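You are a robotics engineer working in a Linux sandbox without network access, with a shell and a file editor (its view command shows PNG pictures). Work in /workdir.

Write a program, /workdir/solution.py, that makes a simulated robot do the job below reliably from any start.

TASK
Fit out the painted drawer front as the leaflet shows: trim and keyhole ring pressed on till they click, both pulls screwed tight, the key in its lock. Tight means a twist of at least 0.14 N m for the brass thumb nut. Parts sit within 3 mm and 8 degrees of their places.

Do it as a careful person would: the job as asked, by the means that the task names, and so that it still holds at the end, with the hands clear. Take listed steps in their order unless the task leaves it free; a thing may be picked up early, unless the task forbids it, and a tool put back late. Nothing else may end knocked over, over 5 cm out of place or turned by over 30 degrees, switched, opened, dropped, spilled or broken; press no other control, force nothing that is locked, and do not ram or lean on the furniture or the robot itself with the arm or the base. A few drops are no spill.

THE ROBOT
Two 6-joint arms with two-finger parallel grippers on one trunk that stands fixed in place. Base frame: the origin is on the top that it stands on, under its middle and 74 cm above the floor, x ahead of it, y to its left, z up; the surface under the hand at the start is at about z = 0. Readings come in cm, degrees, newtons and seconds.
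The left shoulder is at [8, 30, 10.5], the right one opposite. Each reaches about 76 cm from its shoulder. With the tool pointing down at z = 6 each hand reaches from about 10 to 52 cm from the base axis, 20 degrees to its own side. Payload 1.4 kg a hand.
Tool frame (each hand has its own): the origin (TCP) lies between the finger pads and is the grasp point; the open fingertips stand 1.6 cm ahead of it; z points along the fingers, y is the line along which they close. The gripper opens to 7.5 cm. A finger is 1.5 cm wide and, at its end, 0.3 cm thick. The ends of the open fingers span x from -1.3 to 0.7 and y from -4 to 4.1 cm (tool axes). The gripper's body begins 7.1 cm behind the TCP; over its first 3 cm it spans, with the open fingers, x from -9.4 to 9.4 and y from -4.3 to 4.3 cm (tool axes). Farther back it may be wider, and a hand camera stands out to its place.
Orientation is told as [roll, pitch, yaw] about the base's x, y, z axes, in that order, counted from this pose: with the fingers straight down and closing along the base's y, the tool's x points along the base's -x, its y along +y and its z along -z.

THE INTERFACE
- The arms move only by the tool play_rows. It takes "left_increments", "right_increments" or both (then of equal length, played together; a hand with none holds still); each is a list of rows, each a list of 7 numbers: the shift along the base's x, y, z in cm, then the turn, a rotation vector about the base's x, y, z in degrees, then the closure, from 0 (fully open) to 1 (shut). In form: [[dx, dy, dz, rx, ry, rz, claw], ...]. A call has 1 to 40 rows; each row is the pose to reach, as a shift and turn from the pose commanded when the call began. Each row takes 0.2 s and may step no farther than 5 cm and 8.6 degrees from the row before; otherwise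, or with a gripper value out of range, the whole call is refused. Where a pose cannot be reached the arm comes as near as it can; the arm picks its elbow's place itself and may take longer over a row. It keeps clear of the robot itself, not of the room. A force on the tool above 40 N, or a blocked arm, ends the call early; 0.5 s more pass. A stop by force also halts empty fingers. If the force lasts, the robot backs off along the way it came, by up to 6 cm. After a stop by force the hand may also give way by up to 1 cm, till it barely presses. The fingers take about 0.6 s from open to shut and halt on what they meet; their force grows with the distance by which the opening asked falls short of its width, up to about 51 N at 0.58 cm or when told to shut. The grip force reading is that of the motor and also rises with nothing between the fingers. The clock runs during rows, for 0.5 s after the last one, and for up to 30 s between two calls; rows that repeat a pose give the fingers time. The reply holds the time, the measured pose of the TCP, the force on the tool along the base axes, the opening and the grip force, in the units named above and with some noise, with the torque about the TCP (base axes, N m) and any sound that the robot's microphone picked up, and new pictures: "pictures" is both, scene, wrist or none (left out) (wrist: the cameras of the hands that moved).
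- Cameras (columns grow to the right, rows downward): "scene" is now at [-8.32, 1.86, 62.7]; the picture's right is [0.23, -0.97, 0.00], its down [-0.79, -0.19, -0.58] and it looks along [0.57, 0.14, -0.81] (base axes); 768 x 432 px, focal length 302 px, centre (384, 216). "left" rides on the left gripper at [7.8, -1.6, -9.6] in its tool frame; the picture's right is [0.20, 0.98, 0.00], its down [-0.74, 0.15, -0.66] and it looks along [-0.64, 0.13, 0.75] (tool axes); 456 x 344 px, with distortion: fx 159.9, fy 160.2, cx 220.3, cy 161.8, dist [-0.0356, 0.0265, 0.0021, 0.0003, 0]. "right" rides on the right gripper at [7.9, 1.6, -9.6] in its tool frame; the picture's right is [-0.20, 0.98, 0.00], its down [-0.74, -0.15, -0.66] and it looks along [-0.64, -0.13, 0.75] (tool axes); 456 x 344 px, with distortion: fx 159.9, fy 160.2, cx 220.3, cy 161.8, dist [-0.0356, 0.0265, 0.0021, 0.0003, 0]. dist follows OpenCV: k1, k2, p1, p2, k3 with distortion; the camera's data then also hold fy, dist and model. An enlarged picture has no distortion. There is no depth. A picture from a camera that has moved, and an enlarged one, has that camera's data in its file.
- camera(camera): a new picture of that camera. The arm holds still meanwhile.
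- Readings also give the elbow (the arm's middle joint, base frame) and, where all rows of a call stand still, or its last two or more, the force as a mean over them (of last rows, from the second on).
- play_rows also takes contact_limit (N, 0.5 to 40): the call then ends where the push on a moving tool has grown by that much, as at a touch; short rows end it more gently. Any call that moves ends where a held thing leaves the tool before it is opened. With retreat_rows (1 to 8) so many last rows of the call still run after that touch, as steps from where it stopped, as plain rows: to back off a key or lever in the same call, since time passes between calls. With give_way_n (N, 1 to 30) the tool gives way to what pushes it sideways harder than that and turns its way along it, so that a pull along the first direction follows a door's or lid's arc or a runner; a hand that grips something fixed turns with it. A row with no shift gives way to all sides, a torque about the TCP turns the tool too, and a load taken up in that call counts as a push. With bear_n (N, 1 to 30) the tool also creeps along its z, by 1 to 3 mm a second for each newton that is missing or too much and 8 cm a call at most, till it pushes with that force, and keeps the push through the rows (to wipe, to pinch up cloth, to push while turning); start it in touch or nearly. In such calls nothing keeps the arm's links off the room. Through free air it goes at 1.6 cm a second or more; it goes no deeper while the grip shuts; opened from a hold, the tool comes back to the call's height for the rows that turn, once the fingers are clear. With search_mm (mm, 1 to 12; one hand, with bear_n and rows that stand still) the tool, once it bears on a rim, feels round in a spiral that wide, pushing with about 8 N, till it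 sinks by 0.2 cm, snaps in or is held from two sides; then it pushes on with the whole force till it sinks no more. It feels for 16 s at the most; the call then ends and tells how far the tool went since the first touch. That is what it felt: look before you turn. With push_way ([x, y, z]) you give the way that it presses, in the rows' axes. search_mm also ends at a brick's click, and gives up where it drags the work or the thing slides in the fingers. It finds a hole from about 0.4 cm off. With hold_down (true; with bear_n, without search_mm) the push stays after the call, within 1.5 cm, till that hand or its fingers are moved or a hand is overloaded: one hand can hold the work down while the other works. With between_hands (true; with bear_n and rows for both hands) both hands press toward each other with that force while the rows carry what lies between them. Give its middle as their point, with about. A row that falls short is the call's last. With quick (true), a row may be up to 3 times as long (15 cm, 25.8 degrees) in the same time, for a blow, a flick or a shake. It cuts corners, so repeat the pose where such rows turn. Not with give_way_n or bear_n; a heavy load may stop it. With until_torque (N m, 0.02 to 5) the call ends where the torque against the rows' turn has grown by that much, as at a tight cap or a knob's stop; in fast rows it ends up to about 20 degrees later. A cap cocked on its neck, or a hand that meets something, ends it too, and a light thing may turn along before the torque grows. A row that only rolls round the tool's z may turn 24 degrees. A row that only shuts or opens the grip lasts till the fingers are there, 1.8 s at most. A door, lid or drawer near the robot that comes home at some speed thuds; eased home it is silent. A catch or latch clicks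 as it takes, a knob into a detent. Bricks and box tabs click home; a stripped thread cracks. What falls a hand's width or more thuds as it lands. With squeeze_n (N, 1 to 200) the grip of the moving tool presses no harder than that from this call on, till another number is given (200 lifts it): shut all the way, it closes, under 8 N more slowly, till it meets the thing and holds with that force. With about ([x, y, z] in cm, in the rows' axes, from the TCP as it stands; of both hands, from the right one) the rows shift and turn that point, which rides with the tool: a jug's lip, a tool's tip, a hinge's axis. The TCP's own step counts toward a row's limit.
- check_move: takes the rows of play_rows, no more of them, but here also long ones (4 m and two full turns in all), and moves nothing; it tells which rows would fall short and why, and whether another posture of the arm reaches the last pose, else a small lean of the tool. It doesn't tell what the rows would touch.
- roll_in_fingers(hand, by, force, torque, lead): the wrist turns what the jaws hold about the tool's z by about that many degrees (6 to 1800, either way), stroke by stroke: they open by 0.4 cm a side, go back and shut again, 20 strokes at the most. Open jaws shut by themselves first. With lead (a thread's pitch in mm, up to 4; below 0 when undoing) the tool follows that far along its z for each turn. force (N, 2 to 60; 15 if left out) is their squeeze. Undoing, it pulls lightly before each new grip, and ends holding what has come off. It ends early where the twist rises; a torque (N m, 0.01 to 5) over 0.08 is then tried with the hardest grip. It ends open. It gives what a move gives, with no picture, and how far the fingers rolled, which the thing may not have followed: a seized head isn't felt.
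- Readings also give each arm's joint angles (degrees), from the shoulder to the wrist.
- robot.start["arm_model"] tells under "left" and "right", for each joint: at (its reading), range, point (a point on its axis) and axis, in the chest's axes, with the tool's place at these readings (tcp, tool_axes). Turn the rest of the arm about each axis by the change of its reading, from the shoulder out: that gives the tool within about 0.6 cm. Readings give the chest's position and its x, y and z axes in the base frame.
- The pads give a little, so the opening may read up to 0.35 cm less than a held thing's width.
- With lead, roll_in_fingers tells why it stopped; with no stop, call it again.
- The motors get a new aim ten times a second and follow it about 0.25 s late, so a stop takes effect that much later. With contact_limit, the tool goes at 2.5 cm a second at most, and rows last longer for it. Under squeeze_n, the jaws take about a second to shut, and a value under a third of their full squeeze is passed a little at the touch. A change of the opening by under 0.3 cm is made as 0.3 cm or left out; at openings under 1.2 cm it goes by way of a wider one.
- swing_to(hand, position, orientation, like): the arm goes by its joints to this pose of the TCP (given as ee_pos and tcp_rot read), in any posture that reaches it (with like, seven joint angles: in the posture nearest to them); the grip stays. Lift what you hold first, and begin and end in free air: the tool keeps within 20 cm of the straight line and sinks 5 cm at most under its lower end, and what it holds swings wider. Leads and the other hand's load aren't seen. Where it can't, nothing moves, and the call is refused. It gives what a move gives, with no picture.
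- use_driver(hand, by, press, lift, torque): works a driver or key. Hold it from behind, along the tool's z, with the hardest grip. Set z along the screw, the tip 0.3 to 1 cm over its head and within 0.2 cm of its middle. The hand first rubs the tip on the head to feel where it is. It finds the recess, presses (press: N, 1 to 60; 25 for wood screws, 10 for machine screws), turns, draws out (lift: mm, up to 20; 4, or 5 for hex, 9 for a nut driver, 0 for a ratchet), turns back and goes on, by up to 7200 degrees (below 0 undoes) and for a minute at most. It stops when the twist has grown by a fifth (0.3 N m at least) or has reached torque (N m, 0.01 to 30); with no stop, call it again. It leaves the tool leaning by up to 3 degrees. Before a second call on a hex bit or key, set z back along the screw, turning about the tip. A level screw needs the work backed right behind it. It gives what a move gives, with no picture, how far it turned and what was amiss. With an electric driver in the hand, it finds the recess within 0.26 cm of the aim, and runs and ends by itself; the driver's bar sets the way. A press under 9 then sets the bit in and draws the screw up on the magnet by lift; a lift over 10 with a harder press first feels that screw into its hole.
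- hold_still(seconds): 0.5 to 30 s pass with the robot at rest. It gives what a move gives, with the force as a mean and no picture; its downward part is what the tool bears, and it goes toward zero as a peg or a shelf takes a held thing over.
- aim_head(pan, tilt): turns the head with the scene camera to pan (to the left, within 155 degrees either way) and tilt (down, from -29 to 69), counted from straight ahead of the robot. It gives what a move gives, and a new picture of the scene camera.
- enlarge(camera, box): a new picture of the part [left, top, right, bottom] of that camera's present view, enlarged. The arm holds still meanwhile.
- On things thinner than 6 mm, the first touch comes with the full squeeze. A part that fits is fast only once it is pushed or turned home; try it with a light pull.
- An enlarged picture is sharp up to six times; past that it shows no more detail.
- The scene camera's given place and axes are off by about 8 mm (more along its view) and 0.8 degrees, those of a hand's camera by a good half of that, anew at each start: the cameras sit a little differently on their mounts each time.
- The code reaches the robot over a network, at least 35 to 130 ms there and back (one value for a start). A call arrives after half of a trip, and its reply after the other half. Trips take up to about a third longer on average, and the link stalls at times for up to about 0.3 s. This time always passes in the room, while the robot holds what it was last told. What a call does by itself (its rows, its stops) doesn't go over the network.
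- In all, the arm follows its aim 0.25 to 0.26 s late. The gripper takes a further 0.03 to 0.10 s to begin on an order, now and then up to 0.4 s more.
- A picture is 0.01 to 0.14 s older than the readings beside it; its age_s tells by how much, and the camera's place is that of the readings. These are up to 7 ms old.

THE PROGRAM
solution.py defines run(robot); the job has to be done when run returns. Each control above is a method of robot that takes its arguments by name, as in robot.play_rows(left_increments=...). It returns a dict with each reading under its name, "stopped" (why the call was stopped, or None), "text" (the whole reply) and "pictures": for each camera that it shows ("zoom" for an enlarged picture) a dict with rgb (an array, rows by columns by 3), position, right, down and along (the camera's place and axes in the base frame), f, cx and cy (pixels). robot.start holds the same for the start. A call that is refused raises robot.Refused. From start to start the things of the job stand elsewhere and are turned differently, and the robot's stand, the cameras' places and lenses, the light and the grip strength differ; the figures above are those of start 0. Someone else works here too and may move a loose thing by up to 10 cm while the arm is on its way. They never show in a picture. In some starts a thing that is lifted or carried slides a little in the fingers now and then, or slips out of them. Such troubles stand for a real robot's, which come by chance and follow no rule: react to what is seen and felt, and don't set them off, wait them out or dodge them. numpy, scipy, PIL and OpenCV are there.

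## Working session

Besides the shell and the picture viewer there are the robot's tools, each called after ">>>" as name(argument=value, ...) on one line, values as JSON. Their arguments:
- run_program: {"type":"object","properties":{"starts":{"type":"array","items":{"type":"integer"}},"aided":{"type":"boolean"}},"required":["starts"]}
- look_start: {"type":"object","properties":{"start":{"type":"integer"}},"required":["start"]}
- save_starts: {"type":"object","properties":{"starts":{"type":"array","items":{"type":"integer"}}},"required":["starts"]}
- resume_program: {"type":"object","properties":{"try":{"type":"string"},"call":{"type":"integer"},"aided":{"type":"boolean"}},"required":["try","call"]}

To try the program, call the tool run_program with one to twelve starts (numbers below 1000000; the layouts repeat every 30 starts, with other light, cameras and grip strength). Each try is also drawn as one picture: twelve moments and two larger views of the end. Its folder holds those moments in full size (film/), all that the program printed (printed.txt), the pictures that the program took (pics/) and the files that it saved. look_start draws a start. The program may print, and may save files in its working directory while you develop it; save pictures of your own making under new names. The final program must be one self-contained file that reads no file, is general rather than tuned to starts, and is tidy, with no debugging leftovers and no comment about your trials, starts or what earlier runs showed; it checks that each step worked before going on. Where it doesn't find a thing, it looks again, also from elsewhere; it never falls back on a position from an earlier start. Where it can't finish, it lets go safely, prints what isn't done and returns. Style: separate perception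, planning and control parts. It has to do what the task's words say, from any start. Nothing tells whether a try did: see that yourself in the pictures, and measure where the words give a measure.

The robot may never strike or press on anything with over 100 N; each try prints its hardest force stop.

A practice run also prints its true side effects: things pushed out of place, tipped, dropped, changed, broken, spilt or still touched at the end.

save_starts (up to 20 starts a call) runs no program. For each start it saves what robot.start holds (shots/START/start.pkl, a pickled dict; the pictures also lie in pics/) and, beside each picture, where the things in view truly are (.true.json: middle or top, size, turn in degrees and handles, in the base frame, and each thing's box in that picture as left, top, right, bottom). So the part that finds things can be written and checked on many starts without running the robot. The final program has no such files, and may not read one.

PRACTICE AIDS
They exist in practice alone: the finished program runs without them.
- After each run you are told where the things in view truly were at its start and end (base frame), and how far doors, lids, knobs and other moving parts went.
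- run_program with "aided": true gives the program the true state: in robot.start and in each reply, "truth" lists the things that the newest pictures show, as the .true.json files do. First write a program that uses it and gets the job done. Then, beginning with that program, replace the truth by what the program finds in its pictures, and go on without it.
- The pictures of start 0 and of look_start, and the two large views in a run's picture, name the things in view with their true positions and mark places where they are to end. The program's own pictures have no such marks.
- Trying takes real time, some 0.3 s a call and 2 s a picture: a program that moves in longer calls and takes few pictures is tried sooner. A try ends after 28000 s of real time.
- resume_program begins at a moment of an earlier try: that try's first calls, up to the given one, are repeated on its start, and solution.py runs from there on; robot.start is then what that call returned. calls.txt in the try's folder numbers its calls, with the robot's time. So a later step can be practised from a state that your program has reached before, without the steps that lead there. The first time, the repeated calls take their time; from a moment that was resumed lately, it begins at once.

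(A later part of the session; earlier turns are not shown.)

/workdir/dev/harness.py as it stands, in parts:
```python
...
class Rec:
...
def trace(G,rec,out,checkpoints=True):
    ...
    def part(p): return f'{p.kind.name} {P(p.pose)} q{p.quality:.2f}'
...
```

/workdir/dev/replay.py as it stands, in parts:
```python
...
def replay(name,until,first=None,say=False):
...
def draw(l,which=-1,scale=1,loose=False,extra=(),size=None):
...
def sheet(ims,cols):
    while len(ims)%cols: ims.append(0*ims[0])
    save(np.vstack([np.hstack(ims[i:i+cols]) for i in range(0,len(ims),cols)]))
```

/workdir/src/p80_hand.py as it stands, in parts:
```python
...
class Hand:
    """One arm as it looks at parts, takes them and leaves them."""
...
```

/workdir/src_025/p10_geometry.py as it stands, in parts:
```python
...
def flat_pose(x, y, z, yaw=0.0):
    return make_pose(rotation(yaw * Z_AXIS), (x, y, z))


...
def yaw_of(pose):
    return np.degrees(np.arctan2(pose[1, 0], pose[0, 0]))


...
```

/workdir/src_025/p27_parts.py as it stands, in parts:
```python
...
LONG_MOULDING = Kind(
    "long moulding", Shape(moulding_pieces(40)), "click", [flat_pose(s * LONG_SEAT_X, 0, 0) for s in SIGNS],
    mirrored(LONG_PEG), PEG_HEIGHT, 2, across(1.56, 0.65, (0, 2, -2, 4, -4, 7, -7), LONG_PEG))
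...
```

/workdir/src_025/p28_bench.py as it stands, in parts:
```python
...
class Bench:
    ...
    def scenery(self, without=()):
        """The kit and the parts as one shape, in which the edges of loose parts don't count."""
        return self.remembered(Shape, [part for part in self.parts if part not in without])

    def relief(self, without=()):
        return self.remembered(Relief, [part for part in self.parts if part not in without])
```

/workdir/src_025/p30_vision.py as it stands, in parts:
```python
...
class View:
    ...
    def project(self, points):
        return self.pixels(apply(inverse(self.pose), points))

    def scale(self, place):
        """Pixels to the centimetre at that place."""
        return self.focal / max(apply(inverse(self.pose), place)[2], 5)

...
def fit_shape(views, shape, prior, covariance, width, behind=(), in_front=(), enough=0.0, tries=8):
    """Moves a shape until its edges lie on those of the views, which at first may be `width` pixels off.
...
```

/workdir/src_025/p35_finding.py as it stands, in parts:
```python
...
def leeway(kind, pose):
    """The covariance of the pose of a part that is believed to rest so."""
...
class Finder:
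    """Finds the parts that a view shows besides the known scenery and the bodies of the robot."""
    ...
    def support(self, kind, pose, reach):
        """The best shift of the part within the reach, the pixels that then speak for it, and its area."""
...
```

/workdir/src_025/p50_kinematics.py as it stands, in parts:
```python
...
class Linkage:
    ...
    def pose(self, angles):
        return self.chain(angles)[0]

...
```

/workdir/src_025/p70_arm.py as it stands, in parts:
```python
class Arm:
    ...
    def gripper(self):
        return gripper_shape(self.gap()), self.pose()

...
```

```bash
cd /workdir; cat src/p70*.py; cat dev/replay.py dev/tr.sh dev/sb.sh
```

```text
class Arm:
    """One arm with its gripper and camera. Poses and steps are given in the kit frame."""
    ROW_SHIFT, ROW_TURN, ROW_JOINTS = 3.0, 7.0, 5.0
    STIFFNESS = 7.0
    DEAD_BAND = 0.7    # friction alone keeps the tool no farther from its command

    def __init__(self, link, side):
        self.link, self.side = link, side
        chest = make_pose(np.transpose(link.start["chest axes"]), link.start["chest position"])
        self.linkage = Linkage(link.start["arm_model"][side], link.base @ chest)
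        self.errors = ArmErrors(self.linkage, self.angles())
        self.reading = self.read_pose(link.start)
        picture = link.start["pictures"][side]
        self.lens = view_of(picture, np.eye(4))
        self.mount = self.given_mount = inverse(self.reading) @ link.base @ camera_pose(picture)
        self.opening = min(self.gap(), OPEN_GAP)
        self.aim = self.reading[:3, 3]    # where the tool would be read if it touched nothing

    def read(self, name):
        return self.link.readings[f"{self.side}_{name}"]

    def read_pose(self, readings):
        axes = Rotation.from_euler("xyz", readings[f"{self.side}_tcp_rot"], degrees=True).as_matrix() @ FINGERS_DOWN
        return self.link.base @ make_pose(axes, readings[f"{self.side}_ee_pos"])

    def angles(self):
        return np.array(self.read("joint angles"))[JOINTS]

    def gap(self):
        return self.read("finger_gap")

    def push(self):
        """The force with which the tool bears down."""
        return self.read("contact_force")[2]

    def twist(self):
        """The torque with which the tool is kept from turning clockwise."""
        return self.read("moment")[2]

    def strain(self):
        """How far the command lies beyond what the tool touches."""
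        return self.aim - self.reading[:3, 3]

    def pose(self):
        """Where the tool is believed to be."""
        return self.errors.correction(self.angles()) @ self.reading

    def rows(self, steps, openings):
        to_base = self.link.base[:3, :3]
        return {f"{self.side}_increments": [
            np.r_[step[:3] @ to_base, step[3:] @ to_base, np.clip(1 - opening / OPEN_GAP, 0, 1)].tolist()
            for step, opening in zip(steps, openings)]}

    def is_kept_from(self, pose, opening):
        """Whether the robot wouldn't let the tool into this pose, so as to keep clear of itself."""
        first, *others = map(self.linkage.pose, np.linspace(self.angles(), self.errors.angles_for(pose), 10))
        reply = self.link.call("check_move", **self.rows([step_between(first, other) for other in others], [opening] * 9))
        return bool(re.search(r"9 \(.*would meet", reply["text"]))

    def play(self, steps, openings=None, free=False, **options):
        """Plays steps from the commanded pose as rows, which may end free of any touch; tells why they were stopped."""
        openings = [self.opening] * len(steps) if openings is None else openings
        reply = self.link.call("play_rows", **self.rows(steps, openings), **options)
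        self.reading, self.opening = self.read_pose(reply), openings[-1]
        self.errors.follow(self.angles())
        self.aim = self.reading[:3, 3] if free or reply["stopped"] else self.aim + steps[-1][:3]
        return reply["stopped"]

    def move(self, steps, openings=None, **options):
        stopped = self.play(steps, openings, **options)
        if stopped:
            raise Setback(stopped)

    def line(self, step, pace):
        """The rows that make up a straight step."""
        share = max(np.linalg.norm(step[:3]) / self.ROW_SHIFT, np.linalg.norm(step[3:]) / self.ROW_TURN) / pace
        count = int(np.clip(np.ceil(share), 1, 32))
        return [step * (row + 1) / count for row in range(count)]

    def shift(self, step, pace, free=False):
        self.move(self.line(step, pace), free=free)

    def rise(self, height, pace=0.4, free=True):
        self.shift(height * UPWARD, pace, free)

    def step_to(self, pose):
        return step_between(self.reading, self.errors.reading_for(pose))

    def glide(self, pose, pace=0.4, tolerance=np.inf):
        """Moves through free air along a straight line, and makes up for what the arm then lacks."""
        for _ in range(3):
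            self.shift(self.step_to(pose), pace, free=True)
            if np.linalg.norm(self.step_to(pose)[:3]) < tolerance:
                break

    def alight(self, pose):
        """Comes down on the pose from above, so that the joints' friction always holds the arm back alike."""
        step = self.step_to(pose)
        self.move(self.line(step + 0.9 * UPWARD, 0.3) + [step + height * UPWARD for height in (0.9, 0.6, 0.3, 0)], free=True)
        if self.held_up(pose):
            self.relieve()

    def held_up(self, pose):
        """Tells whether something keeps the tool above the pose to which it has just been sent, and notes the strain."""
        lack = self.step_to(pose)[:3]
        if lack[2] < -self.DEAD_BAND:
            self.aim = self.reading[:3, 3] + lack
        return lack[2] < -self.DEAD_BAND

    def descend(self, pose):
        """Brings the open fingers down round a thing, feeling their way past an edge; tells whether they get there."""
        self.shift(self.step_to(pose), 0.2, free=True)
        if self.held_up(pose):
            self.wriggle(0.1)
        elif np.linalg.norm(self.step_to(pose)[:3]) > 0.15:
            self.shift(self.step_to(pose), 0.2, free=True)
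        return not self.held_up(pose)

    def close_round(self, pose):
        """Brings the open fingers down round a thing and, if they get there, shuts them; tells whether they did."""
        arrived = self.descend(pose)
        if arrived:
            self.set_gap(0)
        return arrived

    def swing(self, waypoints):
        """Moves through free air by the joints, through the given sets of angles."""
        poses = [self.linkage.pose(self.angles())]
        for start, end in zip([self.angles(), *waypoints], waypoints):
            for count in itertools.count(int(np.ceil(np.abs(end - start).max() / self.ROW_JOINTS))):
                leg = [self.linkage.pose(angles) for angles in np.linspace(start, end, count + 1)]
                steps = np.reshape([step_between(a, b) for a, b in zip(leg, leg[1:])], (-1, 2, 3))
                if np.all(np.linalg.norm(steps, axis=2) <= [self.ROW_SHIFT, self.ROW_TURN]):
                    break
            poses += leg[1:]
        for first in range(0, len(poses) - 1, 40):
            self.move([step_between(poses[first], pose) for pose in poses[first + 1:first + 41]], free=True)

    def roll(self, poses, opening, **options):
        """Goes to the first pose, sets the fingers there and turns through the others."""
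        steps = [self.step_to(pose) for pose in poses]
        self.move([steps[0]] * 2 + steps, [self.opening] + [opening] * (len(steps) + 1), **options)

    def follow(self, poses):
        """Moves the command on as from the first of the poses to the others, wherever the tool has got to."""
        first, *others = map(self.errors.reading_for, poses)
        self.move([step_between(first, reading) for reading in others])

    def set_gap(self, opening):
        self.play([np.zeros(6)] * 2, [opening] * 2)

    def press(self, force):
        """Bears down harder step by step, up to the force or until something clicks."""
        for _ in range(12):
            lacking, depth = force - self.push(), -self.strain()[2]
            if self.link.clicked or lacking < 1.5 or depth > 7:
                break
            stiffness = max(self.STIFFNESS, self.push() / max(depth, 0.5))
            self.play([-min(lacking, 7) / stiffness * share * UPWARD for share in (0.5, 1)])

    def wriggle(self, depth):
        """Goes down in small circles, so that a snug fit finds its way."""
        shares = np.linspace(0, 1, 13)[1:]
        circles = 0.35 * np.minimum(1, 3 * np.sin(np.pi * shares)) * np.exp(4j * np.pi * shares)
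        self.play([np.array([point.real, point.imag, -depth * share, 0, 0, 0]) for point, share in zip(circles, shares)])

    def relieve(self):
        """Takes the command back to where the tool is."""
        if np.linalg.norm(self.strain()) > 0.2:
            self.play(self.line(np.r_[-self.strain(), 0, 0, 0], 0.4), free=True)

    def view(self, points=None):
        """A picture of all that the camera sees, or an enlarged one of some points."""
        low, high = np.zeros(2), self.lens.size
        if points is not None:
            first, last = self.lens.window(apply(inverse(self.pose() @ self.mount), points), 12)
            extent = high * max(1 / 6, *((last - first) / high))
            low = np.clip((first + last - extent) / 2, 0, high - extent)
            high = low + extent
        picture = self.link.picture(self.side, low, high)
        self.reading = self.link.base @ camera_pose(picture) @ inverse(self.given_mount)
        return view_of(picture, self.pose() @ self.mount)

    def detailed_view(self):
        view = self.link.mosaic(self.side, self.lens, np.zeros(2, int), self.lens.size, 2)
        view.pose = self.pose() @ self.mount
        return view

    def gripper(self):
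        return gripper_shape(self.gap()), self.pose()

    def sighting(self, views, scenery, in_front, doubt, tries):
        """The fit of the fixed things to the views, for a tool whose believed pose has that doubt."""
        carry = carried_to(-self.pose()[:3, 3])
        width = 2.5 * max(view.focal for view in views) * (np.sqrt(np.trace(doubt[:3, :3])) / 18 + 0.002)
        return fit_shape(views, scenery, np.eye(4), carry @ doubt @ carry.T, width, in_front=in_front, enough=0.72, tries=tries)

    def locate(self, views, scenery, in_front):
        """Corrects the believed pose, and the views' poses, by fitting the fixed things to the views."""
        believed, doubt = self.pose(), self.errors.doubt()
        fit = self.sighting(views, scenery, in_front, doubt, 1)
        if fit.match < (0.72 if np.trace(doubt[:3, :3]) > 0.25 ** 2 else 0.55):
            wider = self.sighting(views, scenery, in_front, self.errors.doubt(loosened=True), 8)
            if wider.match > max(fit.match + 0.06, 0.5):
                self.errors.loosen()
                fit = wider
        if fit.match < 0.4:
            return False
        back = carried_to(believed[:3, 3])
        self.errors.learn(step_between(believed, inverse(fit.pose) @ believed), back @ fit.covariance @ back.T)
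        for view in views:
            view.pose = inverse(fit.pose) @ view.pose
        return True

    def calibrate(self, scenery):
        """Finds where the camera sits by fitting the fingers to a picture of them."""
        fingers = Shape(finger_pieces(self.gap()))
        view = self.view(apply(self.pose(), fingers.points[fingers.points[:, 2] > -2] * 1.2))
        doubt = spread(np.array([0.5, 0.5, 0.8]), 0.4, view.pose[:3, :3], view.pose[:3, 3] - self.pose()[:3, 3])
        fit = fit_shape([view], fingers, self.pose(), doubt, 30, [(scenery, np.eye(4))], enough=1, tries=20)
        if fit.match > 0.5:
            self.mount = inverse(fit.pose) @ view.pose
        return fit.match > 0.5
"""replay(run_start, until): replays from the last checkpoint; returns job and the list of looks."""
import sys,os; sys.path.insert(0,'/workdir/dev')
from hd import *
import harness, sol
G=vars(sol); LOOKS_=[]; CUR={}
_look=sol.Hand.look
def look(s,points=None):
    v=_look(s,points); LOOKS_.append(dict(n=CUR['r'].n,views=v,hand=s,tool=s.arm.pose(),gap=s.arm.gap(),scenery=s.bench.scenery(),held=s.held,grip=s.grip,first=s.first_grip,parts=[(p.kind,p.pose.copy(),p.seat is not None) for p in s.bench.parts])); return v
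sol.Hand.look=look
_watch=sol.Hand.watch
def watch(s,goal=None):
    r=_watch(s,goal); LOOKS_[-1].update(grip=s.grip,goal=goal); return r
sol.Hand.watch=watch
def replay(name,until,first=None,say=False):
    folder='/workdir/runs/'+name.replace('_','_start'); LOOKS_.clear()
    n=max(int(f.split('job_')[1][:-4]) for f in glob.glob(folder+'/job_*.pkl') if int(f.split('job_')[1][:-4])<=(first or until))
    r=CUR['r']=harness.Replay(folder,n,until); job=harness.thaw(G,f'{folder}/job_{n}.pkl',r)
    line=[l for l in open(folder+'/trace.txt') if l.split()[:1]==[str(n)] and '=====' in l][-1]
    kind=next(k for k in LEAFLET_ORDER if '= '+k.name in line)
    sol.print=lambda *a: None
    try: job.fit_one(kind)
    except (harness.Done,Unfinished): pass
    return job,{l['n']:l for l in LOOKS_}
def draw(l,which=-1,scale=1,loose=False,extra=(),size=None):
    v=l['views'][which]; k=scale; im=cv2.resize(v.rgb,None,fx=k,fy=k,interpolation=cv2.INTER_CUBIC)
    B=[(l['scenery'],np.eye(4))]+([(l['held'].kind.shape,l['tool']@l['grip'])] if l['held'] else [])+list(extra)+[(gripper_shape(l['gap']),l['tool'])]
    d=Drawing(v,B)
    for i,c in zip(range(len(B)),[(0,255,255)]+[(0,255,0)]*(len(B)-2)+[(255,0,255)]):
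        e=d.edges(i,4./k*1.5)
        if e is not None:
            for p in e.pixels*k: im[int(p[1]),int(p[0])]=c
    cv2.putText(im,str(l['n']),(4,16),0,.55,(255,255,255),2)
    return im if size is None else cv2.resize(im,size,interpolation=cv2.INTER_AREA)
def sheet(ims,cols):
    while len(ims)%cols: ims.append(0*ims[0])
    save(np.vstack([np.hstack(ims[i:i+cols]) for i in range(0,len(ims),cols)]))
#!/bin/bash
# tr.sh run_start from to [width]: the trace between two calls
awk -v a=$2 -v b=$3 '$1+0>=a && $1+0<=b && $1 ~ /^[0-9]+$/ && $4!="PRINT"' /workdir/runs/${1/_/_start}/trace.txt | awk '{$2="";$3="";print}' | sed -E 's/\[ /[/g; s/ \]/]/g; s/([^0-9])0\.([0-9])/\1.\2/g; s/-?0\.([] ])/0\1/g; s/stopped in row//; s/  +/ /g' | cut -c1-${4:-170}
#!/bin/bash
# sb.sh run n: first n setbacks of each start, runs of equal ones folded
for d in /workdir/runs/$1_start${3:-*}; do echo "== ${d##*_}"; grep -E "^ *[0-9]+ +[0-9]+ +[0-9]+ (SETBACK|UNFINISHED|Trace|CUT)" $d/trace.txt | awk '{n=$1;$1="";$2="";$3="";$4=""; m=substr($0,5,70); if(m==last){printf ",%s",n} else {printf "%s%s @%s",(NR>1?"\n":""),m,n}; last=m} END{if(NR)print ""}' | head -${2:-8}; done
```

```bash
cd /workdir; dev/tr.sh 025_2 1 125 150 | head -90; cat dev/harness.py | head -120
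```

```text
1 travel left [2.42 41.94 17.48] y45 l25 miss [-.08 -.05 -.1] 3s
2 travel right [2.22 -56.87 17.51] y-45 l25 miss [.05 -.01 -.07] 3s
7 overview m.92 [1398 765]
7 leaflet [25.5 1.5 -3.4] y2 t0
7 survey:
7 search_near [17. 41. -2.]
8 travel left [3.14 14.02 9.16] y-20 l1 miss [.14 .02 .16] 10s
9 calibrate left [8.44 -1.11 -9.82] m.84
10 look loc[-1.23 .39 -.17 -.08 -.32 .41] m.96
11 travel left [14.85 39.8 9.86] y30 l9 miss [-.34 -.15 0] 4s
12 look loc[.18 .05 -.35 -.76 .3 -.08] m.99
16 survey:
16 search_near [2. 42. -2.]
17 travel left [.34 41.27 9.8] y30 l10 miss [.15 .29 -.12] 3s
18 look loc[-.18 -.06 -.07 -.54 -.21 -.08] m.91
22 survey:
22 search_near [-12. 36. -2.]
23 travel left [-13.7 35.06 9.9] y30 l10 miss [.13 .05 .04] 3s
24 look loc[.1 .03 -.11 -.05 -.07 .06] m.58/.58
28 survey:
28 ===== long moulding cpu 11 rss 211
28 plan long moulding [19.45 .01 -1.98] y-180 t0 q.71 left cost 2.8 take [19.44 .06 -.28] y-90 l0 -> seat [7.1 0 0] y180 t0 [7.1 .05 1.7] y-90 l0 .1s
29 travel left [19.11 -.04 4.81] y-90 l3 miss [-.31 -.12 .09] 9s
31 measure loc[.22 .11 -.15 .39 -.29 .05] m.92 -> long moulding [19.4 .02 -1.98] y-180 t1 q.88 d [-.04 .01 0 .17 -.4 -.02]
31 plan long moulding [19.4 .02 -1.92] y-180 t1 q.88 left cost .5 take [19.38 .07 -.22] y-90 l1 -> seat [7.1 0 0] y180 t0 [7.1 .05 1.7] y-90 l0 .1s
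34 measure loc[.03 -.02 .08 -.05 -.14 -.09] m.92 -> long moulding [19.41 .11 -1.93] y180 t2 q.92 d [.01 .09 -.02 .12 -1.31 0]
36 descend True miss [.12 -.01 -.13] F[3.2 -2.4 1.1] M[.02 .04 .04] gap2.93 g.1 s[0 0 0]
37 set_gap .00 [19.37 .14 -.41] y-90 l2 F[.3 -.2 -.4] M[-.02 -.01 -.02] gap1.54 g49.8 s[.09 .01 .04]
40 watch loc[.14 .05 -.07 .09 -.2 .1] m.91 dH [0 -.19 .03 -.31 .05 -.2] m.89/.00/.00
41 travel left [7.15 .24 4.53] y-90 l1 miss [.18 .06 .28] 2s
43 watch loc[.1 .04 -.01 .31 -.29 0] m.95 dH [-.01 -.02 -.02 -.03 .29 -.01] m.92/.00/.00 err [-.01 .07 2.97 .68 .18 -.19]
46 watch loc[.03 -.03 .02 .04 -.1 -.06] m.93 dH [.01 0 0 -.02 -.22 -.01] m.91/.00/.00 err [-.07 -.12 1.17 -.39 -.37 .1]
49 watch loc[-.05 -.02 -.01 -.01 .05 -.04] m.93 dH [-.02 0 -.01 .01 -.06 .01] m.92/.00/.00 err [-.1 -.08 1.11 -.28 -.36 .12]
52 watch loc[-.02 -.04 0 0 -.03 -.06] m.93 dH [.01 .01 .01 .05 -.03 -.01] m.92/.00/.00 err [-.02 -.15 1.24 .02 .15 .06]
55 watch loc[-.01 -.02 0 .01 -.01 -.07] m.93 dH [0 0 0 .01 .1 0] m.93/.00/.00 err [-.13 .01 .85 .2 .4 0]
58 watch loc[-.05 -.01 -.01 .03 .06 0] m.94 dH [-.01 0 0 -.04 -.12 .01] m.93/.00/.00 err [.01 .03 .91 0 .12 .06]
59 sink [.16 -.03 .47 -.31 -.31 .07] F[1.6 -2. 1.5] M[-.14 -.12 -.04] gap1.54 g50.1 s[-.02 .07 -.37]
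60 wriggle [-.03 .05 -.37 -.11 .01 -.09] F[-.7 -1.2 2.6] M[-.07 -.12 -.02] gap1.54 g50.1 s[.01 .03 -.6]
62 watch loc[.02 .01 .04 -.01 -.07 -.03] m.92 dH [.01 .02 .03 .61 -.18 .02] m.96/.00/.00 err [.03 .02 .15 .24 -.47 0]
64 HEARD snap
64 press 31 clicked True [.09 0 -.21] F[-1.6 -.7 12.4] M[.06 .22 .03] gap1.54 g49.9 s[.05 .06 -2.37]
66 set_gap 2.36 [7.15 .2 1.53] y-90 l1 F[.3 .7 .4] M[0 .02 .02] gap2.33 g.0 s[-.02 .16 .06]
69 measure loc[.07 -.05 -.07 .02 -.21 .02] m.94 -> long moulding [7.11 0 .03] y180 t2 q.98 d [.01 0 .03 .05 -1.79 -.03]
69 ===== long moulding cpu 13 rss 211
69 plan long moulding [14.61 -.39 -1.96] y-178 t3 q.71 left cost 2.0 take [14.59 -.43 -.26] y-88 l3 -> seat [-7.1 0 0] y180 t0 [-7.1 .05 1.7] y-90 l0 
70 travel left [14.6 -.44 5.19] y-87 l3 miss [.05 -.06 .47] 2s
72 measure loc[.03 -.09 .02 -.11 -.13 -.09] m.91 -> long moulding [14.66 -.95 -1.95] y-180 t3 q.81 d [.06 -.56 .02 -2.35 -2.55 -2.46]
72 plan long moulding [14.66 -.95 -1.69] y-180 t3 q.81 left cost 1.4 take [14.57 -.92 .01] y-90 l3 -> seat [-7.1 0 0] y180 t0 [-7.1 .05 1.7] y-90 l0 .
75 measure loc[.1 .17 -.03 .13 .06 .16] m.86 -> long moulding [14.68 -.98 -1.97] y180 t4 q.85 d [.02 -.03 -.28 -.78 -.73 -.16]
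78 descend True miss [-.01 -.1 .07] F[1.3 -1.2 -.3] M[.01 0 -.01] gap2.93 g.0 s[0 0 0]
79 set_gap .00 [14.53 -1.03 -.29] y-90 l4 F[1.1 -.8 0] M[0 .01 .06] gap1.54 g49.9 s[.03 0 .09]
82 watch loc[.06 0 -.01 .09 -.17 -.07] m.89 dH [.01 -.02 -.03 -.23 -.21 .03] m.86/.00/.00
83 travel left [-7.2 .01 4.95] y-90 l1 miss [-.02 .09 .48] 3s
85 watch loc[.08 .03 -.08 .29 .08 .04] m.93 dH [.01 -.02 -.02 -.24 .5 -.08] m.82/.00/.00 err [-.1 .06 3.15 -.44 .56 -.01]
88 watch loc[-.06 0 -.01 .06 -.01 -.07] m.92 dH [-.01 .01 .01 .1 -.08 .02] m.71/.72/.00 err [-.19 -.1 1.28 -.33 .18 .01]
91 watch loc[-.03 -.03 .02 .02 -.03 -.13] m.91 dH [-.01 -.01 .01 -.01 -.01 -.07] m.73/.75/.00 err [-.07 -.09 1. -.31 -.05 -.14]
94 watch loc[-.01 -.01 -.01 -.03 .04 .01] m.91 dH [.01 .01 -.02 .02 .02 .02] m.73/.76/.00 err [-.03 -.02 1.06 -.08 -.06 -.12]
95 sink [.13 -.13 .67 -.15 -.2 -.07] F[-.3 -.1 6.3] M[.01 .03 .03] gap1.54 g50.2 s[-.04 .1 -.6]
96 wriggle [-.03 0 -.04 -.3 -.1 0] F[-.8 -1.4 8.9] M[.09 .02 0] gap1.54 g50.0 s[-.01 .1 -1.16]
98 watch loc[-.01 .03 .04 .04 -.02 -.01] m.91 dH [0 .01 .04 .17 -.09 -.1] m.73/.76/.00 err [-.03 -.07 .7 -.16 -.24 -.13]
98 heed [0 0 0 0 0 0]
103 watch loc[.08 .02 -.01 .05 -.08 .07] m.91 dH [.01 -.01 -.03 -.09 -.03 0] m.72/.72/.00 err [-.07 .03 1.07 .21 -.14 .12]
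106 watch loc[0 -.02 -.01 -.03 -.01 -.02] m.91 dH [-.02 0 0 .02 .01 .01] m.73/.72/.00 err [.02 .02 1.1 .21 -.14 .34]
109 watch loc[-.03 -.01 .02 -.02 .06 -.08] m.91 dH [0 .03 .04 .21 0 -.03] m.75/.76/.00 err [.03 .01 1.11 .15 .21 -.22]
112 watch loc[.01 .02 -.02 .05 -.01 .04] m.91 dH [.01 -.01 -.04 -.18 .01 0] m.74/.73/.00 err [.03 -.07 .98 -.27 .08 .05]
113 sink [.13 -.01 .68 -.3 -.04 .03] F[0 -.8 6.2] M[.02 -.02 .03] gap1.54 g50.0 s[.05 -.06 -.6]
114 wriggle [-.02 .01 -.04 -.61 -.3 .1] F[-1. -.8 9.4] M[.07 .02 -.01] gap1.54 g50.2 s[.07 -.07 -1.16]
116 watch loc[-.02 0 .04 0 -.01 -.03] m.92 dH [-.01 .01 .03 .61 -.07 -.07] m.75/.75/.00 err [-.02 .04 .7 -.23 -.26 .04]
116 heed [0 0 0 0 0 0]
121 watch loc[.04 .02 -.04 .05 -.03 .06] m.92 dH [.01 0 -.01 .04 -.03 .01] m.77/.75/.00 err [.06 -.16 1.29 -.08 -.26 .08]
124 watch loc[-.04 -.01 .01 .02 -.01 -.08] m.92 dH [-.01 -.01 .01 -.06 .04 .02] m.74/.76/.00 err [-.02 .01 1.03 .18 .17 .03]
"""Tracing, checkpoints and replay for development runs. install(globals(), ...) wraps the program."""
import pickle, time, sys, io, os, traceback, resource, functools, glob
import numpy as np, cv2
np.set_printoptions(precision=2,suppress=True,linewidth=200)
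class Rec:
    def __init__(s,robot,n=0):
        s.r=robot; s.start=robot.start; s.Refused=robot.Refused; s.n=n; s.f=open('log.pkl','wb'); s.t=robot.start.get('t',0); s.deadline=1e99
        pickle.dump((0,'start',{},robot.start),s.f)
    def __getattr__(s,name):
        f=getattr(s.r,name)
        def g(**k):
            t=time.time(); s.n+=1
            if t>s.deadline: raise Done
            try: o=f(**k)
            except s.Refused as e:
                pickle.dump((s.n,name,k,{'refused':str(e)}),s.f); raise
            c={a:b for a,b in o.items() if a!='text'}; c['_wall']=time.time()-t
            c['pictures']={a:{x:y for x,y in b.items() if x!='rgb'} for a,b in o.get('pictures',{}).items()}
            pickle.dump((s.n,name,k,c),s.f); s.f.flush(); s.t=o.get('t',s.t)
            return o
        return g
def read_log(folder):
    out=[]
    with open(folder+'/log.pkl','rb') as f:
        while True:
            try: out.append(pickle.load(f))
            except Exception: return out
@functools.lru_cache(None)
def picture_files(folder):
    L=read_log(folder); calls=[e[0] for e in L[1:] if e[3].get('pictures')]
    files=sorted((f for f in glob.glob(folder+'/pics/*.png') if not os.path.basename(f).startswith('000')),key=lambda f:int(os.path.basename(f).split('_')[0]))
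    return dict(zip(calls[::-1],files[::-1])) if len(files)>len(calls)+3 else dict(zip(calls,files))
def registry(G):
    R={'KEY_IN_HOLDER':G['KEY_IN_HOLDER']}
    for k in G['LEAFLET_ORDER']:
        R['kind '+k.name]=k
        for i,s in enumerate(k.seats): R[f'seat {k.name} {i}']=s
    for n,v in G.items():
        if isinstance(v,type) and v.__module__==G['Job'].__module__: R['class '+n]=v
    return R
def freeze(G,job,path):
    R={id(v):n for n,v in registry(G).items()}; R[id(job.head.link.robot)]='robot'; R[id(job.bench.made)]='made'
    def enc(o,memo):
        if id(o) in R: return ('ref',R[id(o)])
        if id(o) in memo: return ('old',memo[id(o)])
        if id(type(o)) in R:
            memo[id(o)]=i=len(memo); return ('obj',i,R[id(type(o))],{k:enc(v,memo) for k,v in vars(o).items() if k not in('smooth','widened')})
        if isinstance(o,dict) and 'text' not in o: return ('dict',{k:enc(v,memo) for k,v in o.items()})
        if isinstance(o,list): return ('list',[enc(v,memo) for v in o])
        return ('raw',o)
    pickle.dump(enc(job,{}),open(path,'wb'))
def thaw(G,path,robot):
    R=registry(G); R['robot']=robot; R['made']={}; memo={}
    def dec(e):
        if e[0]=='ref': return R[e[1]]
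        if e[0]=='old': return memo[e[1]]
        if e[0]=='obj':
            o=memo[e[1]]=object.__new__(R[e[2]]); o.__dict__.update({k:dec(v) for k,v in e[3].items()})
            if e[2]=='class Relief': o.widened={}
            return o
        if e[0]=='dict': return {k:dec(v) for k,v in e[1].items()}
        if e[0]=='list': return [dec(v) for v in e[1]]
        return e[1]
    return dec(pickle.load(open(path,'rb')))
def trace(G,rec,out,checkpoints=True):
    t0=time.time(); sb=G['step_between']; last={}
    def say(*a): print(f'{rec.n:4d} {rec.t:6.0f} {time.time()-t0:5.0f}',*a,file=out,flush=True)
    def P(T): return f"{T[:3,3]} y{G['yaw_of'](T):.0f} t{G['tilt_of'](T):.0f}"
    def tool(T): return f"{T[:3,3]} y{G['yaw_of'](T@G['make_pose'](G['FINGERS_DOWN'])):.0f} l{180-G['tilt_of'](T):.0f}"
    def part(p): return f'{p.kind.name} {P(p.pose)} q{p.quality:.2f}'
    def wrap(cls,name,after=None,before=None):
        owner=G[cls] if cls else None; f=getattr(owner,name) if cls else G[name]
        @functools.wraps(f)
        def g(*a,**k):
            b=before(*a,**k) if before else None
            r=f(*a,**k)
            if after: after(r,b,*a,**k)
            return r
        setattr(owner,name,g) if cls else G.__setitem__(name,g)
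    def F(arm): return f"F{np.array(arm.read('contact_force'))} M{np.array(arm.read('moment'))} gap{arm.gap()} g{arm.read('grasp_force')} s{arm.strain()}"
    wrap(None,'fit_shape',lambda r,b,*a,**k: last.update(fit=r))
    wrap('Head','find_kit',lambda r,b,s: say('kit',P(r),'m%.2f'%last['fit'].match))
    wrap('Head','overview',lambda r,b,*a: say('overview m%.2f'%last['fit'].match,r[1].size))
    wrap(None,'find_leaflet',lambda r,b,v: say('leaflet',P(r)))
    wrap(None,'survey',lambda r,b,bench,*a,**k: say('survey:',*['\n       '+part(p) for p in bench.loose() if p not in b],'\n       lost:',[p.kind.name for p in b if p not in bench.parts],'known',len(bench.loose())),lambda bench,*a,**k: list(bench.parts))
    wrap('Arm','calibrate',lambda r,b,s,*a: say('calibrate',s.side,s.mount[:3,3],'m%.2f'%last['fit'].match))
    wrap('Arm','sighting',lambda r,b,*a: last.setdefault('ms',[]).append('%.2f'%r.match))
    wrap('ArmErrors','loosen',None,lambda s: say('  LOOSEN'))
    wrap('Arm','locate',lambda r,b,s,*a: last.update(loc=f"loc{sb(b,s.pose())} m"+'/'.join(last.pop('ms'))+('' if r else ' LOST')),lambda s,*a: s.pose())
    wrap('Hand','look',lambda r,b,s,points=None: points is None and say('  look',last['loc']))
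    wrap('Hand','measure',lambda r,b,s,p: say('  measure',last['loc'],'->',part(r[0]),'d',sb(p.pose,r[0].pose)))
    wrap('Hand','watch',lambda r,b,s,goal=None: say('  watch',last['loc'],'dH',sb(s.arm.pose()@b,s.held_pose()),'m%.2f/%.2f/%.2f'%(last['grip1'],last.pop('grip5',0),last.pop('grip10',0)),*(['err',sb(goal,s.held_pose())] if goal is not None else [])),lambda s,*a: s.grip)
    wrap('Hand','travel',lambda r,b,s,q: say(' travel',s.arm.side,tool(s.arm.pose()),'miss',sb(s.arm.errors.true_pose(q),s.arm.pose())[:3],'%.0fs'%(rec.t-b)),lambda *a: rec.t)
    wrap('Job','plan',lambda m,b,s,p: say('plan',part(p),m.side,'cost %.1f'%m.cost+(' aside %.2f'%m.aside if m.aside else ''),'take',tool(m.tool()),'->','seat' if m.seat is not None else 'STOP',P(m.goal),tool(m.goal@m.grasp),'%.1fs'%(time.process_time()-b)),lambda *a: time.process_time())
    wrap('Job','search_near',None,lambda s,p: say('search_near',p))
    wrap('Arm','set_gap',lambda r,b,s,g: say('  set_gap %.2f'%g,tool(s.pose()),F(s)))
    wrap('Arm','press',lambda r,b,s,f: say('  press',f,'clicked',s.link.clicked,sb(b,s.pose())[:3],F(s)),lambda s,f: s.pose())
    wrap('Fitter','sink',lambda r,b,s,d: say('  sink',sb(s.goal,s.hand.held_pose()),F(s.arm)))
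    wrap('Arm','descend',lambda r,b,s,T: say('  descend',r,'miss',sb(T,s.pose())[:3],F(s)))
    wrap('Fitter','take_over',None,lambda s: say('TAKE OVER')); wrap('NutTurner','take_over',None,lambda s: say('TAKE OVER'))
    wrap('Arm','wriggle',lambda r,b,s,d: say('  wriggle',sb(b,s.pose()),F(s)),lambda s,d: s.pose())
    wrap('Arm','is_kept_from',lambda r,b,s,T,o: say('  kept_from',r,s.side,tool(T)))
    wrap('Hand','drag',lambda r,b,s,p,m: say('DRAGGED',tool(s.arm.pose())))
    wrap('Fitter','press_again',None,lambda *a: say('PRESS AGAIN'))
    wrap('Hand','back_off',None,lambda s: say('BACK OFF',s.arm.side,F(s.arm)))
    wrap('Arm','roll',lambda r,b,s,poses,o,**k: say('  roll',len(poses),'%.1f'%o,k,'miss',sb(poses[-1],s.pose()),F(s),r and 'STOPPED '+r[:60]))
    wrap('Arm','follow',lambda r,b,s,poses: say('  follow %.0f'%sb(poses[0],poses[-1])[5],sb(b,s.pose()),F(s)),lambda s,*a: s.pose())
    wrap('NutTurner','tighten',lambda r,b,s: say('  tighten',r,'idle %.2f'%s.idle,'span',s.span))
    wrap('Hand','fit_grip',lambda r,b,s,v,g,l,t: last.update({f'grip{t}':r.match}))
    wrap('Fitter','heed_touch',lambda r,b,s: say('  heed',sb(b,s.hand.held_pose())),lambda s: s.hand.held_pose())
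    wrap('NutTurner','height',lambda r,b,s: say('  height %.3f'%r,'m%.2f'%last['fit'].match,last['loc']))
    def heard(r,b,s,control,**k):
        if r.get('heard') or r.get('stopped'): say('   HEARD',r.get('heard'),(r.get('stopped') or '')[:150])
    wrap('Link','call',heard)
    def begin(job,kind):
        say('=====',kind.name,'cpu %.0f rss %.0f'%(time.process_time(),resource.getrusage(0).ru_maxrss/1e3))
        if checkpoints: freeze(G,job,f'job_{rec.n}.pkl')
    wrap('Job','fit_one',None,begin)
    init=G['Setback'].__init__
    def raised(s,*a): init(s,*a); say('SETBACK',*a)
```

```bash
cd /workdir/dev; cat hd.py | head -40; cat > t.py <<'E'
from replay import *
import pickle
REC=[]
_m=sol.Hand.measure
def measure(s,part):
    p0=part.pose.copy(); r=_m(s,part)
    if 'moulding' in part.kind.name:
        l=LOOKS_[-1]; seen=r[0]
        f=Finder(l['views'][0],s.bench.scenery([part]),s.bench.relief([part]),[s.arm.gripper()])
        sc=f.coarse.scale(seen.pose[:3,3])**2
        v=np.array([f.support(part.kind,seen.pose@flat_pose(0,k*.995,0),0)[1] for k in range(-3,4)])/sc
        m=np.array([fit_shape([l['views'][0]],part.kind.shape,seen.pose@flat_pose(0,k*.995,0),leeway(part.kind,seen.pose),3,f.scenery,f.robot,0,1).match for k in (-1,0,1)])
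        print(CUR['name'],l['n'],part.kind.name[:5],seen.pose[:3,3],'y%.0f'%yaw_of(seen.pose),'q%.2f'%seen.quality,'h%.1f'%(l['tool'][2,3]-seen.pose[2,3]),'%.0f'%v[3],v-v[3],m)
    return r
sol.Hand.measure=measure
for st in (2,11,17,0,5):
    name=f'025_{st}'; CUR['name']=name
    ns=[int(l.split()[0]) for l in open(f'/workdir/runs/025_start{st}/trace.txt') if '=====' in l and 'moulding' in l]
    for n in ns[:3]: replay(name,n+60,n)
E
time python3 t.py
```

```text
"""offline head data of run 16"""
from tools import *
import json

def truth_of(s):
    th={}
    for f in glob.glob(f'/workdir/shots/{s}/pics/*.true.json'):
        j=json.load(open(f)); j=j['things'] if isinstance(j,dict) else j
        for t in j: th[(t['name'],tuple(t['centre']))]=t
    th=list(th.values()); k=np.mean([t['centre'] for t in th if 'plate' in t['name']],0)+[7.2,0,0]; k[2]=3.4
    return k,th
def mosaic16(s):
    L=load(16,s); p=[o for n,k,o in L if n=='aim_head'][1]['pictures']['scene']
    Z=[o['pictures']['zoom'] for n,k,o in L if k.get('camera')=='scene']
    f=3*p['f']; c=3*np.array([p['cx'],p['cy']]); im=cv2.resize(p['rgb'],None,fx=3,fy=3,interpolation=cv2.INTER_CUBIC); lo=[];hi=[]
    for z in sorted(Z,key=lambda z:z['f']):
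        k=f/z['f']; o=c-k*np.array([z['cx'],z['cy']]); M=np.array([[k,0,o[0]+.5*k-.5],[0,k,o[1]+.5*k-.5]])
        w=cv2.warpAffine(z['rgb'],M,im.shape[1::-1],flags=cv2.INTER_CUBIC,borderMode=cv2.BORDER_REPLICATE); m=cv2.warpAffine(np.ones(z['rgb'].shape[:2],'u1'),M,im.shape[1::-1],flags=cv2.INTER_NEAREST)>0
        im[m]=w[m]; lo.append(o); hi.append(o+k*np.array([768,432]))
    lo=np.maximum(np.min(lo,0),0).astype(int); hi=np.max(hi,0).astype(int)
    o=[o for n,k,o in L if n=='aim_head'][1]
    return View(im[lo[1]:hi[1],lo[0]:hi[0]].copy(),f,c-lo,cam_pose(p)),L,o
025_2 31 long  [19.4   0.02 -1.98] y-180 q0.88 h6.6 42 [-0.71 -0.69 -0.36  0.   -0.56 -0.14 -0.64] [0.93 0.94 0.92]
025_2 34 long  [19.41  0.11 -1.93] y180 q0.92 h3.7 40 [-0.18  0.07 -0.3   0.   -0.44 -0.12  0.07] [0.91 0.91 0.91]
025_2 69 long  [ 7.11 -0.    0.03] y180 q0.98 h4.5 25 [-0.25  0.14 -0.19  0.   -0.01 -0.26 -0.17] [0.92 0.91 0.91]
025_2 72 long  [14.66 -0.95 -1.95] y-180 q0.81 h7.2 45 [-0.88 -0.58 -0.3   0.   -0.89 -0.29 -0.44] [0.95 0.96 0.96]
025_2 75 long  [14.68 -0.98 -1.97] y180 q0.85 h3.4 41 [-0.49 -0.39 -0.33  0.   -0.33 -0.22 -0.33] [0.95 0.95 0.95]
025_11 31 long  [14.65  0.   -2.  ] y180 q0.95 h6.4 36 [ 0.2  -0.25 -1.18  0.   -0.03 -0.6  -0.88] [0.89 0.9  0.9 ]
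025_11 34 long  [14.64  0.01 -2.  ] y180 q0.91 h3.4 37 [-0.36 -0.45 -0.71  0.    0.08 -0.29 -0.1 ] [0.88 0.9  0.89]
025_11 75 long  [7.11 0.04 0.03] y-180 q0.89 h5.1 26 [ 0.14 -0.27 -0.01  0.   -0.3  -0.13  0.  ] [0.93 0.93 0.93]
025_11 78 long  [19.47  0.01 -2.  ] y180 q0.82 h7.1 40 [-0.24  0.15 -0.2   0.    0.41 -0.11  0.39] [0.92 0.93 0.94]
025_11 81 long  [19.4  -0.01 -2.03] y180 q0.94 h3.3 37 [-0.32  0.23  0.19  0.   -0.2   0.41 -0.46] [0.86 0.86 0.86]
025_11 99 long  [13.62 -1.07 -1.91] y180 q0.83 h6.7 40 [-1.26 -0.41 -0.61  0.   -0.93 -0.28 -0.48] [0.92 0.93 0.93]
025_11 102 long  [13.61 -1.12 -2.01] y180 q0.94 h4.0 39 [-0.34 -0.41 -0.1   0.   -0.7  -0.21  0.02] [0.92 0.91 0.92]
025_17 39 long  [14.64  0.02 -1.99] y180 q0.88 h6.8 37 [-0.39 -0.28  0.01  0.   -0.63  0.47  0.16] [0.93 0.92 0.92]
025_17 42 long  [14.65  0.02 -1.98] y180 q0.86 h3.4 36 [-0.67 -0.45 -0.23  0.   -0.61 -0.51 -0.41] [0.9  0.87 0.9 ]
025_17 79 long  [ 7.08  0.05 -0.1 ] y180 q0.89 h4.8 25 [ 0.01  0.03 -0.05  0.    1.73  1.86  1.83] [0.92 0.9  0.9 ]
025_17 83 long  [20.36  1.92 -2.07] y-174 q0.88 h7.0 38 [-0.65 -0.46 -1.12  0.   -0.9  -0.72 -0.82] [0.85 0.88 0.83]
025_17 87 long  [20.36  1.96 -2.04] y-174 q0.81 h3.4 36 [-0.49 -0.29 -0.88  0.   -0.69 -0.51 -0.33] [0.93 0.94 0.93]
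025_17 112 long  [-7.09  0.03  0.01] y180 q0.74 h4.8 22 [ 0.01  0.02  0.    0.   -0.    0.04 -0.  ] [0.65 0.64 0.63]
025_17 115 short [10.8  28.99 -2.01] y-90 q0.96 h7.0 15 [-14.59  -8.69  -3.68   0.    -2.99  -6.2   -9.01] [0.75 0.86 0.77]
025_17 118 short [10.81 29.   -2.03] y-90 q0.88 h3.7 15 [-14.9   -8.69  -3.73   0.    -3.07  -6.29  -8.95] [0.72 0.94 0.79]
025_17 141 short [ 0.01 22.1  -0.02] y-90 q0.84 h4.5 9 [-11.34  -6.48  -2.69   0.    -2.43  -3.54  -4.56] [0.69 0.89 0.76]
025_0 13 long  [14.59 -0.04 -1.97] y180 q0.94 h6.9 39 [-0.7  -1.09 -0.68  0.   -0.38 -0.73 -0.56] [0.89 0.92 0.92]
025_0 16 long  [14.59 -0.03 -1.99] y180 q0.91 h3.3 40 [-0.51  0.17  0.06  0.   -0.31  0.32 -0.6 ] [0.87 0.89 0.88]
025_0 38 long  [7.1  0.01 0.06] y180 q0.85 h5.3 21 [ 0.04 -0.05  0.08  0.    0.19  0.06 -0.06] [0.91 0.89 0.91]
025_0 41 long  [19.39 -0.03 -1.99] y180 q0.92 h7.3 39 [-0.58  0.11  0.15  0.    0.52 -0.57 -0.64] [0.87 0.88 0.91]
025_0 44 long  [19.39 -0.03 -1.98] y180 q0.89 h3.8 50 [-0.39  0.31 -0.29  0.    0.59 -0.61  0.06] [0.85 0.85 0.88]
025_0 67 long  [-7.09 -0.04  0.04] y180 q0.77 h4.5 34 [ 0.18 -0.03 -0.17  0.   -0.04  0.14  0.1 ] [0.6  0.58 0.68]
diverged 73 check_move play_rows
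025_5 92 long  [14.67 -0.01 -1.92] y180 q0.80 h6.7 36 [ 0.2  -0.38  0.3   0.   -0.09  0.25 -0.18] [0.93 0.94 0.94]
025_5 96 long  [14.59 -0.02 -1.93] y180 q0.86 h3.4 38 [ 0.5  -0.11  0.83  0.    0.45  0.73  0.05] [0.86 0.85 0.82]
025_5 133 long  [-7.04  0.01  0.01] y-180 q0.70 h4.9 25 [0.33 0.07 0.3  0.   0.37 0.21 0.05] [0.65 0.65 0.65]
025_5 136 long  [19.37  0.01 -1.96] y-180 q0.81 h7.0 39 [ 0.73 -0.37  0.97  0.    0.2  -0.64 -0.11] [0.91 0.91 0.91]
025_5 139 long  [19.38  0.03 -1.96] y-180 q0.81 h3.6 39 [-0.51  0.49 -0.27  0.   -0.66  0.18 -0.36] [0.92 0.91 0.91]
025_5 171 long  [7.09 0.   0.02] y-180 q0.84 h4.4 22 [ 0.06 -0.    0.12  0.    0.16  0.09  0.01] [0.91 0.91 0.9 ]
025_5 175 short [10.8  28.98 -2.  ] y-90 q0.94 h6.7 16 [-14.99  -9.69  -4.28   0.    -3.64  -6.57  -9.47] [0.78 0.95 0.79]
025_5 178 short [10.81 28.99 -2.05] y-90 q0.91 h3.3 15 [-14.96  -9.5   -4.39   0.    -3.52  -7.23  -9.1 ] [0.7  0.93 0.78]
025_5 204 short [ 0.05 22.09 -0.05] y-90 q0.88 h4.6 9 [-9.79 -5.92 -1.75  0.   -1.95 -2.83 -4.09] [0.72 0.89 0.78]
real	0m53.341s
user	0m51.658s
sys	0m0.481s
```

```bash
cd /workdir/dev; cat > t.py <<'E'
from replay import *
j,L=replay('025_2',100,69)
p=lambda l:[(k.shape,T) for k,T,s in l['parts'] if k is LONG_MOULDING and not s]
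sheet([draw(L[72],0,1.5,extra=p(L[72])),draw(L[72],1,1.5,extra=p(L[72])),draw(L[88],0,1.5),draw(L[88],1,1.5)],2)
v=L[72]['views'][0]; print(v.size,v.focal,v.project(np.array([[14.6,20,-1],[14.6,-20,-1]])))
E
python3 t.py; cat ../src/p65*.py
```

```text
[456 347] 160.8 [[ 354.83 -435.24]
 [ 192.97  222.09]]


# ======================================================================================
# Control: the robot's cameras and arms
# ======================================================================================

class Setback(Exception):
    """A step hasn't worked, but may be tried again."""


class Unfinished(Exception):
    """A step can't be done."""


@contextlib.contextmanager
def setback_noted():
    try:
        yield
    except Setback as setback:
        print(f"Setback: {setback}")


def camera_pose(picture):
    axes = np.transpose([picture["right"], picture["down"], picture["along"]])
    return make_pose(Rotation.from_matrix(axes).as_matrix(), picture["position"])


def view_of(picture, pose):
    return View(picture["rgb"], picture["f"], (picture["cx"], picture["cy"]), pose)


class Link:
    """The robot's controls, its latest readings, and whether the last part pressed on has clicked."""

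    def __init__(self, robot):
        self.robot, self.start, self.readings = robot, robot.start, robot.start
        self.base = np.eye(4)
        self.clicked = False

    def call(self, control, **arguments):
        try:
            reply = getattr(self.robot, control)(**arguments)
        except self.robot.Refused as refusal:
            raise Setback(f"the robot refused {control}: {refusal}") from refusal
        if "left_ee_pos" in reply:
            self.readings = reply
        for sound in re.findall("snap|click|pop", reply.get("heard") or ""):
            self.clicked = sound != "pop"
        return reply

    def picture(self, camera, low, high):
        return self.call("enlarge", camera=camera, box=[round(float(value)) for value in (*low, *high)])["pictures"]["zoom"]

    def mosaic(self, camera, lens, low, high, zoom):
        """A window of the view `lens`, put together from enlarged pictures."""
        tile = lens.size / zoom
        counts = np.ceil((high - low) / tile - 0.05).astype(int)
        lasts = np.maximum(high - tile, 0)
        focal, centre = zoom * lens.focal, zoom * (lens.centre - low)
        rgb = np.zeros((*(zoom * (high - low))[::-1], 3), np.uint8)
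        covered = np.zeros(rgb.shape[:2], np.uint8)
        for corner in itertools.product(*map(np.linspace, np.minimum(low, lasts), lasts, counts)):
            picture = self.picture(camera, corner, corner + tile)
            scale = focal / picture["f"]
            warp = np.c_[scale * np.eye(2), centre - 0.5 - scale * (np.array([picture["cx"], picture["cy"]]) - 0.5)]
            inside = cv2.warpAffine(np.ones(picture["rgb"].shape[:2], np.uint8), warp, covered.shape[::-1])
            pixels = cv2.warpAffine(picture["rgb"], warp, covered.shape[::-1], flags=cv2.INTER_CUBIC, borderMode=cv2.BORDER_REPLICATE)
            fresh = (inside > 0) | (cv2.dilate(inside, np.ones((25, 25))) > covered)
            rgb[fresh] = pixels[fresh]
            covered |= inside
        return View(rgb, focal, centre, lens.pose)


class Head:
    TILT = 56

    def __init__(self, link):
        self.link = link

    def aim(self, pan):
        picture = self.link.call("aim_head", pan=float(pan), tilt=self.TILT)["pictures"]["scene"]
        return view_of(picture, self.link.base @ camera_pose(picture))

    def find_kit(self):
        """The kit's pose in the base frame."""
        picture = self.link.start["pictures"]["scene"]
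        fits = []
        for view in itertools.chain([view_of(picture, camera_pose(picture))], map(self.aim, (0, 30, -30, 60, -60))):
            fits.append(find_kit(view))
            if fits[-1].match > 0.6:
                break
        best = max(fits, key=lambda fit: fit.match)
        if best.match < 0.35:
            raise Setback("the drawer front isn't in sight")
        return flat_pose(*best.pose[:2, 3], -TABLE_LEVEL, yaw_of(best.pose))

    def overview(self, scenery, robot):
        """A wide view and an enlarged one of the kit and the table round it, in the kit frame."""
        x, y, _ = inverse(self.link.base)[:3, 3]
        lens = self.aim(np.degrees(np.arctan2(y, x + 8)))
        view = self.link.mosaic("scene", lens, *lens.window(at_height(rectangle(26, 52, (6, 0)), TABLE_LEVEL), 0), 3)
        for coarse in (view.halved(), view):
            fit = fit_shape([coarse], scenery, np.eye(4), spread(0.8, 0.8), 14, in_front=robot, enough=0.6)
            lens.pose = view.pose = inverse(fit.pose) @ view.pose
        return lens, view
```

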